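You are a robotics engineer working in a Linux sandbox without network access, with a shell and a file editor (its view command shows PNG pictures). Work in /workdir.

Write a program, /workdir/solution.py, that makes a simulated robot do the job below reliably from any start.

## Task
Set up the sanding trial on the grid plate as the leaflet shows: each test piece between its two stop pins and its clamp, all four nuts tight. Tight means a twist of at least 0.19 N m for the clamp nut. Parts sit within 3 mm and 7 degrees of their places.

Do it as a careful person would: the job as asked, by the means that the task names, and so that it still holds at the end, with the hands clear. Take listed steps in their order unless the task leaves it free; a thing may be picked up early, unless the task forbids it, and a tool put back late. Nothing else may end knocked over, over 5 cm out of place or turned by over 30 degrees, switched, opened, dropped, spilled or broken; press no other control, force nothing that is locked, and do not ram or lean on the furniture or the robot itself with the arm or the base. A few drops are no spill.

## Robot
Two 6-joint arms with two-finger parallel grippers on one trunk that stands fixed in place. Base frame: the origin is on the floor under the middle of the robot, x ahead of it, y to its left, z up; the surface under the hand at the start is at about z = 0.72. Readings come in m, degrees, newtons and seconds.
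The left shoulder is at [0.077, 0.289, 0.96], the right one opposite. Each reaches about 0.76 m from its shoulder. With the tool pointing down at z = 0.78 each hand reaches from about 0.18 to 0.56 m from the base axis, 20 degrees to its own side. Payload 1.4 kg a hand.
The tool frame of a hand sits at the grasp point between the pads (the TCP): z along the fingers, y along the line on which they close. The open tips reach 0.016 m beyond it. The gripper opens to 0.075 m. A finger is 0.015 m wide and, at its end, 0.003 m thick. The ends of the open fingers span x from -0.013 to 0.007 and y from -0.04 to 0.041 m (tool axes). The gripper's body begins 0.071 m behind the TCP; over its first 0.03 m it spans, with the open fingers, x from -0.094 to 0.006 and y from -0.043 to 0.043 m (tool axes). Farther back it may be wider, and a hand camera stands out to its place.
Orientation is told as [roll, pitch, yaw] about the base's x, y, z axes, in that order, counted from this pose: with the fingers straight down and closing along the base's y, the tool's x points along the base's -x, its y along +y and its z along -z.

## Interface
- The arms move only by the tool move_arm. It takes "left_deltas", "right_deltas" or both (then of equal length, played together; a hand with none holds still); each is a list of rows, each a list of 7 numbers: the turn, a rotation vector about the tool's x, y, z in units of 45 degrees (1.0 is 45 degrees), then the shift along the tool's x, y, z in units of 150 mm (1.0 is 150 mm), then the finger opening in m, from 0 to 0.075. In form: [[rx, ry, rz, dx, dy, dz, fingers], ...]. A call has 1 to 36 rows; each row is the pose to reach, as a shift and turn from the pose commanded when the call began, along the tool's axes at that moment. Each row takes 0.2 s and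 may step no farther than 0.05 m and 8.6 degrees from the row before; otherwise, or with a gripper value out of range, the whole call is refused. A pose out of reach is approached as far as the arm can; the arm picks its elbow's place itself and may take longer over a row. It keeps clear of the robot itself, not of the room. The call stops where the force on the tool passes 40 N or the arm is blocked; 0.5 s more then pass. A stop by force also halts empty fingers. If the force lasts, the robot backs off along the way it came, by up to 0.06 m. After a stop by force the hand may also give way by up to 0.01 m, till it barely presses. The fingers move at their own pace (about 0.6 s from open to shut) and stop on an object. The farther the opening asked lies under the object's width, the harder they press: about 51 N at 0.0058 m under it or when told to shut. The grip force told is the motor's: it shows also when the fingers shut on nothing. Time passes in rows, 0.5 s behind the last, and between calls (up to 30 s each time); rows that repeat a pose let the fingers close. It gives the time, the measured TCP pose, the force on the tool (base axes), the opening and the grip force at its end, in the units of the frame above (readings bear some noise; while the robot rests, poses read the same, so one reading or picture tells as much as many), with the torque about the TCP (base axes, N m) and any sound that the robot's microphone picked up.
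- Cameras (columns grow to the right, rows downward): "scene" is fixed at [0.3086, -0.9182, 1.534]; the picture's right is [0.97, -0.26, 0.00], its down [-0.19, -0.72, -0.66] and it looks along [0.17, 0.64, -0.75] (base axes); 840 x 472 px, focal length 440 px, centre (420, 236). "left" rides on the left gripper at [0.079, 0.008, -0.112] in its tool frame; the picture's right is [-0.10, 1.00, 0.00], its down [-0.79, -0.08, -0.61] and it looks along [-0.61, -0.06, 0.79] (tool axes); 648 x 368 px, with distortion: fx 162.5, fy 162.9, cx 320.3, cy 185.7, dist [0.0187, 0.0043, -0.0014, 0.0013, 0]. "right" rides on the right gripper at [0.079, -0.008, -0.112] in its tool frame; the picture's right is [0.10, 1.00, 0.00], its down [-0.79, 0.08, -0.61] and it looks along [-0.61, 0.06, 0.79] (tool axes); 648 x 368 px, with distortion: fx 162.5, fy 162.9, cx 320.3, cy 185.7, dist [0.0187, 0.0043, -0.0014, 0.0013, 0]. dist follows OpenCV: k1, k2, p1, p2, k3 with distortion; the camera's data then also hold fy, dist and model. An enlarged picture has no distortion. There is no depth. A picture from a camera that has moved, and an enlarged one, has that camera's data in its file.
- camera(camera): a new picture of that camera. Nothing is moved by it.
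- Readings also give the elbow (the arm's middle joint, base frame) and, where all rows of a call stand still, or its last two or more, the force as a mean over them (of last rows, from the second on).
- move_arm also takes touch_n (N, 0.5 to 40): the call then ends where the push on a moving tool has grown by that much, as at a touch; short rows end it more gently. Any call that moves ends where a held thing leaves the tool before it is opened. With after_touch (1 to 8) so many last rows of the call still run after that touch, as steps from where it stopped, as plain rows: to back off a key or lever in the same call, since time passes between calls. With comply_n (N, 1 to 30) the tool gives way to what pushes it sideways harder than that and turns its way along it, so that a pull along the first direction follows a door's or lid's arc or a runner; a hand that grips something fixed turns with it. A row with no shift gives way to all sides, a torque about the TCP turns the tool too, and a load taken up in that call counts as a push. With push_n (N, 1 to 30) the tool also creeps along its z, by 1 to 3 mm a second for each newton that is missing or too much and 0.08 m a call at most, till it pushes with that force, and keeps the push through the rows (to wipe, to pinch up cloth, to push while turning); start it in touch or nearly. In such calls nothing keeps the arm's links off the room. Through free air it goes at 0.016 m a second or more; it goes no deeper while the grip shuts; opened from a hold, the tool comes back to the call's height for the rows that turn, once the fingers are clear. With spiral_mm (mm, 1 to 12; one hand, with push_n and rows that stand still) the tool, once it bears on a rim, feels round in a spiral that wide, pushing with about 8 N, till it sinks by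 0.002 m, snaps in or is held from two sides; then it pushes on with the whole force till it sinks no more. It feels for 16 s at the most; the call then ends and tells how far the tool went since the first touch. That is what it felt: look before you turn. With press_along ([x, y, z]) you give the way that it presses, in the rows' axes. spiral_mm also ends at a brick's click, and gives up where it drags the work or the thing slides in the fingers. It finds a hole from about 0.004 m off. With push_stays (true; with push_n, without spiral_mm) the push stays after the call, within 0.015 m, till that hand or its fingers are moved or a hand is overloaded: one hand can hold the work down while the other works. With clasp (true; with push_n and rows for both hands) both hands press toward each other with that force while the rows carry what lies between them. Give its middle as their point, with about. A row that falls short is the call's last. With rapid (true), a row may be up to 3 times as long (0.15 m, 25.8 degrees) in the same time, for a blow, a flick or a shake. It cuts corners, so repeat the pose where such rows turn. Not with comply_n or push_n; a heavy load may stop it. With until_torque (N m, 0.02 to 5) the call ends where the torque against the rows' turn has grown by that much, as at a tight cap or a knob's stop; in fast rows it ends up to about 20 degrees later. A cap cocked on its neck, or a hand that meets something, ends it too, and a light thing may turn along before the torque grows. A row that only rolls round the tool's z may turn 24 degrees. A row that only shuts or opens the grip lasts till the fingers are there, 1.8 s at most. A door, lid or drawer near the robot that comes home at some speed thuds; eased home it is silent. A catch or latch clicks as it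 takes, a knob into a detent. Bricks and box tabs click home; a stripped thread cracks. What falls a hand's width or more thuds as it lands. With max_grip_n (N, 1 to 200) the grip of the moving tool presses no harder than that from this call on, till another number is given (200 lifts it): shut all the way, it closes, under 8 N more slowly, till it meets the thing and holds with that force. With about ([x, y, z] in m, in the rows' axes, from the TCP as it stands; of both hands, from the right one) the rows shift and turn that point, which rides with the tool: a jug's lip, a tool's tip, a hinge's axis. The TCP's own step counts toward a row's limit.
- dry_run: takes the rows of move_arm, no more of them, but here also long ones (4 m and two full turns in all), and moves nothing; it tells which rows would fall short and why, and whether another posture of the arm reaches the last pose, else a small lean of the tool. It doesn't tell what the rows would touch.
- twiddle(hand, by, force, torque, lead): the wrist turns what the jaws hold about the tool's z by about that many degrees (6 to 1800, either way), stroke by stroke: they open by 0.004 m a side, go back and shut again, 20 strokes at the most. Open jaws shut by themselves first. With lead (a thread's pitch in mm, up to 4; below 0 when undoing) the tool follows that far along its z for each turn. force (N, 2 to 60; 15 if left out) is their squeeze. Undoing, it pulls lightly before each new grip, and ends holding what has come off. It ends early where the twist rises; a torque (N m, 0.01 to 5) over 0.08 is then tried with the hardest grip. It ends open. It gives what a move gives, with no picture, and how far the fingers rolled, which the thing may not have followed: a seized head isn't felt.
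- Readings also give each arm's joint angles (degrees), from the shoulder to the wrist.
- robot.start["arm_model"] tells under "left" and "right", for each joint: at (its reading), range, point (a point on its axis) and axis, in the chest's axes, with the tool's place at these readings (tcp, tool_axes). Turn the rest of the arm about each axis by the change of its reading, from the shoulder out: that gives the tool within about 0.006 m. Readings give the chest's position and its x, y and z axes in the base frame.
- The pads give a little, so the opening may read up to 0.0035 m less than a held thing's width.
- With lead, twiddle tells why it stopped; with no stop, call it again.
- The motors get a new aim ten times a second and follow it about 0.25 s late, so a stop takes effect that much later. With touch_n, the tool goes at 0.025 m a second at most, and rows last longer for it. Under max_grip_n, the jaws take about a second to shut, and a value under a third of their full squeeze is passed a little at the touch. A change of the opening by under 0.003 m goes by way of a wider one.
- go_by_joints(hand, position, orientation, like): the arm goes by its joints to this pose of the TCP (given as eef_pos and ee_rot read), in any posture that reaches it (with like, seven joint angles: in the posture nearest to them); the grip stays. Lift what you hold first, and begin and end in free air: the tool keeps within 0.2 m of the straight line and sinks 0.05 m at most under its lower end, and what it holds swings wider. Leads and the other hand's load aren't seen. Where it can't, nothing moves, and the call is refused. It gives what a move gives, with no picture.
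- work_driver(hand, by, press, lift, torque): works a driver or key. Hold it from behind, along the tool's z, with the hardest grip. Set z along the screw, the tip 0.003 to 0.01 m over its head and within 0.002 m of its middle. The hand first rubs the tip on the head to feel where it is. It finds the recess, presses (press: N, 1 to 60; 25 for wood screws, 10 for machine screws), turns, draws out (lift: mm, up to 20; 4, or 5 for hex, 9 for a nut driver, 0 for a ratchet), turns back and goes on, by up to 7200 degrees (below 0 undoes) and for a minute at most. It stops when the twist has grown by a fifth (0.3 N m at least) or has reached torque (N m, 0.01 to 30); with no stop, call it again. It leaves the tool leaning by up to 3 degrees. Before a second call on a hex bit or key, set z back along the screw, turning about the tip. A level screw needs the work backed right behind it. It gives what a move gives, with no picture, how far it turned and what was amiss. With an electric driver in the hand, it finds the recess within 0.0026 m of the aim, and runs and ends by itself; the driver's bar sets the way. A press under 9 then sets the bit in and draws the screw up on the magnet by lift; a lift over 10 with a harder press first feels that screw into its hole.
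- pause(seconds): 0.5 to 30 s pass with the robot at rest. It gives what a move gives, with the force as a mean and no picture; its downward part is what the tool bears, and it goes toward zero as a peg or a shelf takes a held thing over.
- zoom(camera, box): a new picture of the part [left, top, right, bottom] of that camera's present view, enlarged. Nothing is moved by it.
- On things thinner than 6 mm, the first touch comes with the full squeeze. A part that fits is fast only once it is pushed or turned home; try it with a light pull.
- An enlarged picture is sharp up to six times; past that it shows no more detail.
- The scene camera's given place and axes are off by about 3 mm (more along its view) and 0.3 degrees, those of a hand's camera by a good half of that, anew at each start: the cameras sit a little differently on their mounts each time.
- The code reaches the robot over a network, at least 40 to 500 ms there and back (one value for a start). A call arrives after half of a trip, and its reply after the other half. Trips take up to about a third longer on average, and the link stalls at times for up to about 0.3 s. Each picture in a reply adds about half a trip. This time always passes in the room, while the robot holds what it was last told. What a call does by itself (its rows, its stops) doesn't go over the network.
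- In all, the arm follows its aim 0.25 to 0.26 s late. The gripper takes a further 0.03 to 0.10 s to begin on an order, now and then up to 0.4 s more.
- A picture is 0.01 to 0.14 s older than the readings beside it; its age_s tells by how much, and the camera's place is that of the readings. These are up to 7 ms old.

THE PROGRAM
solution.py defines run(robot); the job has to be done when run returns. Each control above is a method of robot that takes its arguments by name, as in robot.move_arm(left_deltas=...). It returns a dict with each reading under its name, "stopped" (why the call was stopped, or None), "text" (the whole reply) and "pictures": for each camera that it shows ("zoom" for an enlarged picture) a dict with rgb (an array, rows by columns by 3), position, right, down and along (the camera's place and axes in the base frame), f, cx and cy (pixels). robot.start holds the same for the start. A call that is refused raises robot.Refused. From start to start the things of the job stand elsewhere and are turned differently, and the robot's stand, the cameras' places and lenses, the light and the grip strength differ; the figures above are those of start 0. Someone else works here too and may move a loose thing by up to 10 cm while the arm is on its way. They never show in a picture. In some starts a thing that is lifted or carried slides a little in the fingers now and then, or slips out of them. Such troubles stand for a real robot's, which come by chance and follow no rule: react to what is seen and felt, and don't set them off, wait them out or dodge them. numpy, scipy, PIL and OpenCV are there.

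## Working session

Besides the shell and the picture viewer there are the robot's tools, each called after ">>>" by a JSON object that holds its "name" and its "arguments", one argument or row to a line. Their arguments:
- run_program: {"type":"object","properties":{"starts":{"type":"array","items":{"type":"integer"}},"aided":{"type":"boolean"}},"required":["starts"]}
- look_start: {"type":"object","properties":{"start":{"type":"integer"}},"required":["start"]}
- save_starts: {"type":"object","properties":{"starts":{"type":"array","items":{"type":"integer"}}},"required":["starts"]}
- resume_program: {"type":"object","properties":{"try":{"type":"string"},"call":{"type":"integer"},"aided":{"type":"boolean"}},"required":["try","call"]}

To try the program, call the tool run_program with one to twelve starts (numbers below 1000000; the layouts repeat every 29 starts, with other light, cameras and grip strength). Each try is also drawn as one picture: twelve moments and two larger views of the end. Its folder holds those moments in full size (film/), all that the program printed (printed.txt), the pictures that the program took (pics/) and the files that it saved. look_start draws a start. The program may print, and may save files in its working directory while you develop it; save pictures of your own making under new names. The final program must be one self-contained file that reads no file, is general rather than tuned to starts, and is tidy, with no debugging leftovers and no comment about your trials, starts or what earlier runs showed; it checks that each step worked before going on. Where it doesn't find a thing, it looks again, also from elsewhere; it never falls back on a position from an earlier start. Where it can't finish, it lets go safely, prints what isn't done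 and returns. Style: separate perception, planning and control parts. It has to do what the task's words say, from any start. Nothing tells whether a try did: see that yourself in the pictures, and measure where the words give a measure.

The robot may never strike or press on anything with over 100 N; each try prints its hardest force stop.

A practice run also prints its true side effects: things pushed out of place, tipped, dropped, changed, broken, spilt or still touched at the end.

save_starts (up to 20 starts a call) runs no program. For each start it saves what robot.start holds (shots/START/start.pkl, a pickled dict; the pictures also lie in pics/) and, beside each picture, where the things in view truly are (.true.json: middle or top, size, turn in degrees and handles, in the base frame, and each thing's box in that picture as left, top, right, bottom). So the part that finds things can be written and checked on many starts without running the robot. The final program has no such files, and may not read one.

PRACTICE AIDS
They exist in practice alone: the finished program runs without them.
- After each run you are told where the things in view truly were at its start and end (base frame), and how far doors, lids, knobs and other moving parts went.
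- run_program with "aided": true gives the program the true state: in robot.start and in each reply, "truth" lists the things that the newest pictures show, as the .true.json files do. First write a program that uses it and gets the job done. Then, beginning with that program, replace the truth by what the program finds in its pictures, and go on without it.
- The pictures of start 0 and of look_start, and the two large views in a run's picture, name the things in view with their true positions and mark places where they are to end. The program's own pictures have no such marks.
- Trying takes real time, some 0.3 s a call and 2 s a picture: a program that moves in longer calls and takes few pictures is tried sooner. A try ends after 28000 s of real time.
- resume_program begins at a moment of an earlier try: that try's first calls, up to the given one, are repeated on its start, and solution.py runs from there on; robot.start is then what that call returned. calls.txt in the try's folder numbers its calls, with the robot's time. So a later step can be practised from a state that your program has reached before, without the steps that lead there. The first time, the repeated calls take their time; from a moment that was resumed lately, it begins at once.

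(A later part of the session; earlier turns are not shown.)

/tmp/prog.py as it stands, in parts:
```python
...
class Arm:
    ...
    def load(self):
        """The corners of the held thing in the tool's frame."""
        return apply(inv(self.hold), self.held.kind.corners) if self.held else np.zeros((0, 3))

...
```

```bash
cd /workdir; cat > dev/cm2.py <<'EOF'
import pickle, glob, numpy as np, sys
np.set_printoptions(precision=2, suppress=True, linewidth=200)
D = np.pi/180
R = pickle.load(open(sorted(glob.glob('/workdir/runs/*/exp.pkl'))[-1],'rb'))
for p in sorted({r[0] for r in R}):
    for mode in dict.fromkeys(r[1] for r in R):
        rows=[r for r in R if r[0]==p and r[1]==mode][1:]
        e=np.array([r[3]-r[5] for r in rows])/D; w=np.array([r[3]-r[4] for r in rows])/D
        b=[];F=[];sd=[]
        for j in range(5):
            x = w[:,j]-e[:,j].mean()
            best=min(((np.std(e[:,j]-np.clip(x,-abs(f),abs(f))*np.sign(f)),f) for f in np.arange(-0.6,1.0,0.02)))
            sd.append(best[0]);F.append(best[1]);b.append(e[:,j].mean())
        print(p,mode.ljust(8),'bias',np.array(b),'F',np.array(F),'res',np.array(sd),'raw',e.std(0)[:5],'xyz',np.array([r[6] for r in rows]).std(0)*1e3)
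EOF
python3 dev/cm2.py
```

```text
0 fast     bias [-0.07 -0.09 -0.08  0.23 -0.23] F [0.1  0.44 0.2  0.24 0.02] res [0.05 0.07 0.08 0.13 0.03] raw [0.1  0.36 0.21 0.23 0.03] xyz [1.26 0.59 1.31]
0 slow     bias [-0.07  0.   -0.02  0.08 -0.21] F [0.12 0.4  0.26 0.26 0.  ] res [0.05 0.09 0.09 0.07 0.03] raw [0.12 0.34 0.27 0.23 0.03] xyz [0.98 0.68 1.  ]
0 crawl    bias [-0.07 -0.04 -0.01  0.11 -0.17] F [0.14 0.38 0.26 0.3  0.  ] res [0.08 0.04 0.11 0.07 0.03] raw [0.14 0.3  0.27 0.28 0.03] xyz [0.81 0.78 1.29]
0 dither1  bias [-0.11 -0.06  0.    0.03 -0.04] F [ 0.   -0.02  0.    0.02 -0.02] res [0.04 0.11 0.13 0.13 0.09] raw [0.04 0.12 0.13 0.13 0.09] xyz [0.38 0.26 0.44]
0 dither2  bias [-0.07 -0.15  0.03  0.01 -0.02] F [-0.04  0.   -0.04  0.   -0.02] res [0.06 0.06 0.08 0.1  0.08] raw [0.07 0.06 0.09 0.1  0.08] xyz [0.4  0.33 0.33]
1 fast     bias [ 0.01  0.44 -0.15  0.2  -0.22] F [0.08 0.72 0.28 0.3  0.12] res [0.06 0.15 0.16 0.11 0.06] raw [0.1  0.52 0.31 0.3  0.08] xyz [1.62 1.04 4.1 ]
1 slow     bias [-0.04  0.21 -0.1   0.09 -0.22] F [0.1  0.56 0.2  0.26 0.14] res [0.07 0.12 0.23 0.18 0.05] raw [0.11 0.49 0.3  0.29 0.09] xyz [1.19 0.99 3.44]
1 crawl    bias [-0.01  0.28  0.   -0.01 -0.16] F [0.12 0.5  0.26 0.3  0.08] res [0.05 0.12 0.27 0.17 0.04] raw [0.12 0.48 0.37 0.33 0.07] xyz [0.98 1.19 3.25]
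1 dither1  bias [-0.    0.4  -0.12  0.11  0.02] F [0.   0.06 0.   0.   0.  ] res [0.03 0.2  0.41 0.28 0.08] raw [0.03 0.21 0.41 0.28 0.08] xyz [0.49 0.28 1.37]
1 dither2  bias [-0.    0.42 -0.42  0.31  0.02] F [-0.02  0.06  0.06 -0.02  0.  ] res [0.04 0.11 0.45 0.29 0.07] raw [0.04 0.12 0.45 0.29 0.07] xyz [0.97 0.35 2.09]
2 fast     bias [ 0.12 -0.14  0.17  0.26  0.24] F [0.04 0.44 0.18 0.28 0.  ] res [0.07 0.1  0.13 0.1  0.04] raw [0.07 0.38 0.22 0.25 0.04] xyz [1.09 0.64 1.92]
2 slow     bias [0.11 0.01 0.01 0.28 0.2 ] F [0.12 0.46 0.16 0.28 0.02] res [0.07 0.07 0.14 0.11 0.03] raw [0.13 0.38 0.2  0.27 0.04] xyz [1.08 0.86 2.38]
2 crawl    bias [ 0.06 -0.16  0.14  0.26  0.18] F [0.08 0.52 0.24 0.3  0.  ] res [0.08 0.09 0.12 0.05 0.01] raw [0.1  0.4  0.26 0.26 0.01] xyz [0.75 0.88 2.13]
2 dither1  bias [0.09 0.   0.05 0.26 0.03] F [0.   0.12 0.1  0.04 0.  ] res [0.06 0.11 0.22 0.16 0.09] raw [0.06 0.13 0.24 0.16 0.09] xyz [0.45 0.45 0.63]
2 dither2  bias [0.09 0.   0.07 0.22 0.04] F [ 0.02  0.02 -0.06 -0.02 -0.02] res [0.06 0.14 0.2  0.15 0.1 ] raw [0.06 0.14 0.2  0.15 0.1 ] xyz [0.6  0.46 0.82]
```

```bash
cd /workdir && python3 - <<'EOF'
import pickle, glob, numpy as np, sys
np.set_printoptions(precision=2, suppress=True, linewidth=200)
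D = np.pi/180
R = pickle.load(open(sorted(glob.glob('/workdir/runs/*/exp.pkl'))[-1],'rb'))
for p,mode in ((1,'dither2'),(1,'crawl'),(2,'dither2')):
    rows=[r for r in R if r[0]==p and r[1]==mode]
    print(p,mode)
    for r in sorted(rows,key=lambda r:r[3][2]): print('  c',r[3][1:4]/D,'step',(r[3]-r[2])[1:4]/D,'e',(r[3]-r[5])[1:4]/D, 'xyz', r[6]*1e3)
EOF
```

```text
1 dither2
  c [62.03 48.21 49.6 ] step [ 1.39 -2.86  1.46] e [ 0.42  0.32 -0.08] xyz [ 2.22 -0.3   5.47]
  c [62.46 48.37 49.03] step [ 2.1  -4.42  2.34] e [ 0.56 -0.82  0.61] xyz [0.17 0.05 1.42]
  c [62.41 48.72 48.71] step [ 0.34 -0.29 -0.06] e [ 0.44 -0.44  0.25] xyz [ 0.09 -0.1   1.94]
  c [61.74 48.95 49.16] step [ 0.21 -0.49  0.28] e [ 0.42 -0.76  0.5 ] xyz [-0.55 -0.24  0.36]
  c [62.07 49.01 48.77] step [ 0.34 -1.2   0.85] e [ 0.71 -1.07  0.71] xyz [-0.3  -0.    1.52]
  c [61.53 49.44 48.88] step [ 0.94 -2.73  1.78] e [ 0.25 -0.05 -0.04] xyz [ 0.22 -0.16  2.  ]
  c [61.73 50.21 47.92] step [ 1.03 -1.97  0.93] e [ 0.45 -0.51  0.32] xyz [-0.02 -0.24  1.75]
  c [61.07 50.53 48.24] step [ 0.24 -0.87  0.61] e [ 0.52 -0.09  0.11] xyz [ 1.25 -0.55  4.36]
  c [61.43 50.66 47.75] step [ 0.36  0.13 -0.49] e [0.46 0.02 0.08] xyz [ 1.63 -0.31  4.33]
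  c [61.43 51.01 47.4 ] step [-1.03  2.65 -1.63] e [ 0.37  0.5  -0.22] xyz [ 2.3  -0.96  5.79]
  c [60.64 51.08 48.14] step [-1.1   2.13 -1.02] e [ 0.34 -0.56  0.47] xyz [-0.04 -0.66  0.58]
  c [60.56 51.85 47.45] step [-1.46  3.64 -2.15] e [ 0.33 -1.05  0.77] xyz [-0.95  0.34 -1.75]
  c [60.58 52.17 47.09] step [ 0.15 -0.06 -0.11] e [ 0.46 -0.43  0.22] xyz [ 0.03 -0.05  2.19]
  c [60.7  52.17 46.99] step [-0.73  1.51 -0.76] e [ 0.21 -0.52  0.47] xyz [ 0.1   0.3  -0.39]
  c [60.43 52.22 47.2 ] step [-1.    1.21 -0.2 ] e [ 0.38 -0.75  0.51] xyz [-0.57 -0.01  0.05]
  c [60.36 52.79 46.7 ] step [-2.05  4.07 -2.01] e [ 0.52 -0.12  0.14] xyz [ 1.2  -0.78  4.25]
1 crawl
  c [62.8  46.86 50.21] step [ 0.77 -2.94  2.18] e [ 0.82 -0.54  0.39] xyz [1.37 0.24 5.08]
  c [62.72 47.37 49.76] step [ 0.26 -0.17 -0.09] e [0.66 0.05 0.07] xyz [ 1.78 -1.47  6.39]
  c [62.47 47.54 49.86] step [ 1.51 -2.88  1.37] e [ 0.82 -0.53  0.49] xyz [ 1.36 -1.07  5.15]
  c [62.26 47.62 49.96] step [ 0.51 -2.13  1.61] e [ 0.64 -0.39  0.41] xyz [ 0.97 -1.85  4.17]
  c [62.72 47.98 49.16] step [ 2.16 -4.22  2.06] e [ 0.71 -0.23  0.29] xyz [ 1.43 -1.87  5.58]
  c [61.92 48.84 49.1 ] step [ 1.25 -2.84  1.59] e [ 0.74 -0.31  0.24] xyz [ 1.47 -0.1   5.4 ]
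  c [61.88 48.94 49.02] step [-0.92  2.08 -1.18] e [-0.01 -0.03 -0.01] xyz [-0.47 -0.84 -0.21]
  c [61.51 49.1  49.26] step [ 0.68 -2.08  1.41] e [ 0.69 -0.59  0.48] xyz [1.31 0.87 3.68]
  c [61.75 49.75 48.34] step [ 0.24  0.65 -0.92] e [ 0.75  0.15 -0.33] xyz [ 0.6  -2.02  7.35]
  c [61.56 49.77 48.52] step [ 0.63 -1.29  0.66] e [ 0.16  0.2  -0.2 ] xyz [-0.05 -1.78  2.38]
  c [62.02 49.81 48.02] step [ 1.33 -1.95  0.61] e [ 0.58 -0.02  0.21] xyz [ 1.85 -1.74  5.41]
  c [60.94 51.06 47.87] step [-1.78  3.69 -1.9 ] e [-0.51  0.69 -0.61] xyz [-0.64 -0.2  -1.55]
  c [60.83 51.18 47.85] step [-1.09  2.34 -1.25] e [-0.08  0.01 -0.15] xyz [-0.4   1.32 -0.84]
  c [60.67 51.67 47.51] step [-1.21  2.74 -1.51] e [-0.45  0.64 -0.52] xyz [ 0.25  1.41 -1.21]
  c [60.69 51.75 47.42] step [-2.02  3.77 -1.74] e [-0.2   0.08 -0.21] xyz [-1.06  0.07 -1.61]
  c [60.56 52.19 47.1 ] step [-1.01  2.42 -1.42] e [-0.35  0.33 -0.23] xyz [-0.78 -1.58 -1.62]
2 dither2
  c [49.17 69.96 60.13] step [ 1.68 -2.55  0.88] e [-0.03  0.06  0.32] xyz [ 1.81 -0.29 -0.2 ]
  c [48.86 70.15 60.25] step [ 1.54 -2.09  0.55] e [0.03 0.22 0.1 ] xyz [ 1.99 -0.57  0.88]
  c [48.33 70.27 60.66] step [ 0.67 -1.    0.33] e [0.02 0.19 0.03] xyz [ 1.29 -0.01  0.83]
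  c [47.91 70.77 60.56] step [ 0.64 -1.44  0.8 ] e [ 0.21 -0.26  0.5 ] xyz [ 1.45 -0.51  0.17]
  c [47.67 71.27 60.32] step [-0.1  -0.18  0.29] e [ 0.15 -0.36  0.26] xyz [ 0.   -1.33 -0.42]
  c [47.77 71.45 60.04] step [ 0.68 -1.75  1.07] e [-0.23  0.22  0.06] xyz [ 1.11 -0.37 -0.86]
  c [47.28 72.21 59.77] step [-1.58  2.07 -0.48] e [ 0.21 -0.    0.23] xyz [ 1.64 -0.21  1.32]
  c [47.32 72.23 59.7 ] step [-1.01  1.97 -0.96] e [-0.25  0.06  0.44] xyz [ 1.52  0.53 -1.85]
  c [47.61 72.26 59.4 ] step [ 0.51 -0.12 -0.39] e [ 0.15 -0.03  0.33] xyz [ 1.71 -0.05  0.71]
  c [47.1  72.37 59.78] step [ 0.77 -1.25  0.47] e [-0.04  0.29  0.2 ] xyz [2.29 0.41 0.62]
  c [46.98 72.44 59.84] step [-0.45 -0.52  0.97] e [-0.04  0.37  0.12] xyz [2.46 0.29 0.92]
  c [47.5  72.5  59.25] step [-0.42  1.73 -1.31] e [-0.01  0.01  0.35] xyz [ 1.6  -0.03 -0.28]
  c [47.78 72.58 58.9 ] step [-1.39  2.62 -1.23] e [-0.11  0.07  0.29] xyz [ 1.44  0.   -0.72]
  c [47.43 72.95 58.87] step [-0.17  0.7  -0.52] e [-0.08  0.32 -0.09] xyz [1.18 0.16 0.62]
  c [47.09 73.2  58.96] step [-0.07  0.82 -0.74] e [-0.21  0.09  0.26] xyz [ 1.4 -0.5 -1.3]
  c [46.32 73.62 59.31] step [-1.46  1.04  0.41] e [ 0.08 -0.14  0.21] xyz [ 0.57 -0.7  -0.08]
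```

```bash
cd /workdir && ls && cat build.sh && wc -l src/* && cat src/1_geometry.py src/2_parts.py
```

```text
build.sh
dev
pics
runs
shots
solution.py
src
src_bak_021
src_bak_027
src_bak_028
start0
#!/bin/bash
# build.sh [experiment] -> development build; build.sh resume RUN CALL; build.sh final -> the clean program
cd /workdir
if [ "$1" = final ]; then cat src/[1-9]_*.py | grep -v '^ *dbg(' | grep -v ': dbg(' > solution.py
elif [ "$1" = resume ]; then cat src/[1-9]_*.py ${4:+dev/$4.py} dev/recorder.py | sed "s|^RESUME = None|RESUME = ('$(ls -d /workdir/runs/$2*)', $3)|" > solution.py
elif [ -n "$1" ]; then cat src/[1-9]_*.py dev/$1.py dev/recorder.py > solution.py
else cat src/[1-9]_*.py dev/recorder.py > solution.py; fi
python3 -m py_compile solution.py && rm -rf __pycache__
  110 src/1_geometry.py
  131 src/2_parts.py
  530 src/3_perception.py
  353 src/4_planning.py
  274 src/5_control.py
  447 src/6_job.py
 1845 total
"""Sets up the sanding trial on the grid plate.

All places are kept in the plate's frame: the origin is the middle hole of row 1, x runs
from the studs to the holes, y to the left and z up from the plate's face. The joint
readings only tell roughly where a hand is, so each hand camera keeps measuring its own
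pose against the plate, and every grasp and every fit is lined up by sight.
"""
import copy
from dataclasses import dataclass

import cv2
import numpy as np
from scipy.spatial.transform import Rotation

MM = 0.001
DEG = np.pi / 180


# ======================================================================================
# Geometry
# ======================================================================================

def rot(vector):
    return cv2.Rodrigues(np.asarray(vector, float))[0]


def rotvec(matrix):
    return Rotation.from_matrix(matrix[:3, :3]).as_rotvec()


def frame(position=(0, 0, 0), axes=np.eye(3)):
    pose = np.eye(4)
    pose[:3, :3], pose[:3, 3] = axes, position
    return pose


def level(x, y, z, yaw=0.0):
    return frame((x, y, z), rot((0, 0, yaw)))


def inv(pose):
    return frame(-pose[:3, :3].T @ pose[:3, 3], pose[:3, :3].T)


def apply(pose, points):
    return np.asarray(points, float) @ pose[:3, :3].T + pose[:3, 3]


def shifted(pose, x=0.0, y=0.0, z=0.0):
    return frame((x, y, z)) @ pose


def slid(pose, eye, height):
    """A pose moved along the line of sight to a height."""
    ray = (pose - eye)[:3, 3]
    return shifted(pose, *ray * (height - pose[2, 3]) / ray[2])


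def nudge(twist, pivot):
    """The motion that turns by twist[3:] about the pivot and then shifts by twist[:3]."""
    turn = rot(twist[3:6])
    return frame(pivot + twist[:3] - turn @ pivot, turn)


def twist_between(start, end, pivot):
    motion = end @ inv(start)
    return np.r_[apply(motion, pivot) - pivot, rotvec(motion)]


def twist_map(pose, pivot):
    """Turns small motions along and about a pose's own axes into twists about the pivot."""
    axes = pose[:3, :3]
    lever = np.cross(axes.T, pivot - pose[:3, 3]).T
    return np.block([[axes, lever], [np.zeros((3, 3)), axes]])


def distance(a, b):
    return np.linalg.norm(a[:2, 3] - b[:2, 3])


def yaw_of(pose):
    return np.arctan2(-pose[0, 1], pose[1, 1])


def lean_of(pose):
    return np.arccos(np.clip(pose[2, 2], -1, 1))


def wrap(angle, period=2 * np.pi):
    return (angle + period / 2) % period - period / 2


def tool_axes(yaw, tilt):
    """Fingers down with the camera behind them, tilted tips forward and turned by yaw."""
    return rot((0, 0, yaw)) @ rot((0, -tilt, 0)) @ np.diag([-1.0, 1.0, -1.0])


def prism(outline, bottom, top):
    return np.array([(x, y, z) for z in (bottom, top) for x, y in outline]) * MM


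def box(length, width, bottom, top):
    return prism([(i * length / 2, j * width / 2) for i in (-1, 1) for j in (-1, 1)], bottom, top)


def cylinder(diameter, bottom, top):
    turns = np.arange(32) * np.pi / 16
    return prism(np.c_[np.cos(turns), np.sin(turns)] * diameter / 2, bottom, top)


# ======================================================================================
# The parts, and where the leaflet puts them
# ======================================================================================

@dataclass(frozen=True, eq=False)
class Kind:
    """A sort of part: convex solids in its own frame, and how to tell it and to hold it."""
    name: str
    colour: str
    solids: tuple
    symmetry: float = 0.0      # smallest turn that leaves it looking the same; 0 if round
    holds: tuple = ()          # a point between the pads, the line on which they close and the width, in mm
    mass: float = 0.03
    faces: tuple = ()          # further outlines that show, each with the colour inside it
    leans: tuple = (0,)        # the angles, in degrees, at which it can rest on a level

    @property
    def vivid(self):
        return self.colour not in ("black", "grey")

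    @property
    def corners(self):
        return np.concatenate(self.solids)

    @property
    def size(self):
        return np.ptp(self.corners, axis=0)

    @property
    def middle(self):
        return self.corners.min(0) + self.size / 2

    def resting(self, lean=0):
        """Its pose when it rests at this lean with its middle over the origin."""
        axes = rot((0, lean * DEG, 0))
        return frame((*-(axes @ self.middle)[:2], -(self.corners @ axes[2]).min()), axes)


@dataclass(eq=False)
class Thing:
    kind: Kind
    pose: np.ndarray
    score: float = 1.0         # how well it matched when it was last seen
    seated: bool = False       # whether its stem is out of sight in a hole

    @property
    def solids(self):
        return [apply(self.pose, solid) for solid in self.kind.solids[:1 if self.seated else None]]

    @property
    def corners(self):
        return np.concatenate(self.solids)

    @property
    def middle(self):
        return apply(self.pose, self.kind.middle)

    @property
    def upright(self):
        return lean_of(self.pose) < 20 * DEG

    @property
    def symmetry(self):
        return self.kind.symmetry or (0.0 if abs(self.pose[2, 2]) > 0.94 else 2 * np.pi)

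    def turned_from(self, pose):
        return wrap(yaw_of(self.pose) - yaw_of(pose), self.symmetry) if self.symmetry else 0.0


def test_piece(name, colour, length, mass):
    holds = [((0, 0, 13), (0, 1, 0), 50), ((0, 0, 13), (1, 0, 0), length)]
    bevelled = np.r_[box(length, 48.4, 0.8, 27.2), box(length - 1.6, 50, 0.8, 27.2), box(length - 1.6, 48.4, 0, 28)]
    return Kind(name + " test piece", colour, (bevelled,), np.pi, tuple(hold for hold in holds if hold[2] < 70), mass)


def round_holds(height, width):
    return tuple(((0, 0, height), (np.cos(a), np.sin(a), 0), width) for a in np.arange(0, 180, 15) * DEG)


BEECH = test_piece("beech", "wood", 132, 0.13)
PRIMED = test_piece("primed", "grey", 100, 0.15)
BRASS = test_piece("brass", "yellow", 36, 0.42)
LACQUERED = test_piece("lacquered", "red", 68, 0.1)
PIN = Kind("stop pin", "black", (np.r_[cylinder(12.9, 0, 15.2), cylinder(11.4, 0, 16)],
                                 np.r_[cylinder(7.9, -10, 0), cylinder(4.5, -12, 0)]),
           holds=round_holds(9.5, 13), leans=(90, 180))
CLAMP_OUTLINE = [(-14.9, -10.8), (23.8, -17.8), (32.6, -17.8), (32.6, 17.8), (23.8, 17.8), (-14.9, 10.8)]
CLAMP = Kind("clamp", "blue", (prism(CLAMP_OUTLINE, 0, 10),), 2 * np.pi,
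             (((3, 0, 6), (0, 1, 0), 31), ((9.5, 0, 6), (1, 0, 0), 49)), 0.06,
             ((prism(CLAMP_OUTLINE, 10, 10), "blue"), (cylinder(9, 9.4, 9.4), "not blue")))
NUT = Kind("nut", "black", (np.r_[cylinder(25, 4.8, 15), cylinder(23.5, 4.8, 15.6)], cylinder(16, 0, 4.8)),
           holds=round_holds(9.5, 25), leans=(0, 47, 90, 180))
RACK = Kind("pin rack", "wood", (box(80, 160, 0, 21),), np.pi)
RACK_SEATS = [level(x * MM, y * MM, RACK.size[2]) for x in (-20, 20) for y in (60, 20, -20, -60)]

TABLE_HEIGHT = 0.72
TABLE = -16 * MM
PITCH = 32 * MM
PLATE_NEAR, PLATE_FAR, PLATE_SIDE = -110.2 * MM, 118.2 * MM, 184.4 * MM
PLATE = Kind("grid plate", "steel", (box(228.4, 368.8, -16, 0) + (4 * MM, 0, 0),))
HOLES = np.array([(row * PITCH, column * PITCH, -0.6 * MM) for row in range(4) for column in range(-5, 6)])
LETTERS = np.array([(-98.1, 116.3, 0), (-97.8, 21, 0), (-97.8, -74.6, 0), (-98.1, -171.4, 0)]) * MM
STUD = Kind("stud", "steel", (cylinder(8, 0, 20),))
STUD_X = -77.9 * MM

# Each station's letter, its middle line, the row of its pins and its test piece.
STATIONS = (("A", 4.5 * PITCH, 4, BEECH), ("B", 1.5 * PITCH, 3, PRIMED),
            ("C", -1.5 * PITCH, 1, BRASS), ("D", -4.5 * PITCH, 2, LACQUERED))
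PIECES = tuple(piece for *_, piece in STATIONS)
STUD_FEET = np.array([(STUD_X, y, 0) for _, y, _, _ in STATIONS])


@dataclass(frozen=True, eq=False)
class Step:
    letter: str
    kind: Kind
    place: np.ndarray


def leaflet_steps():
    """All that is to be done, in the leaflet's order."""
    pins, pieces, clamps, nuts = [], [], [], []
    for letter, y, row, piece in STATIONS:
        x = (row - 1) * PITCH
        pins += [Step(letter, PIN, level(x, y + side * PITCH / 2, 0)) for side in (1, -1)]
        pieces.append(Step(letter, piece, level(x - (PIN.size[0] + piece.size[0]) / 2, y, 0)))
        clamps.append(Step(letter, CLAMP, level(STUD_X, y, 0)))
        nuts.append(Step(letter, NUT, level(STUD_X, y, CLAMP.size[2])))
    return pins + pieces + clamps + nuts
```

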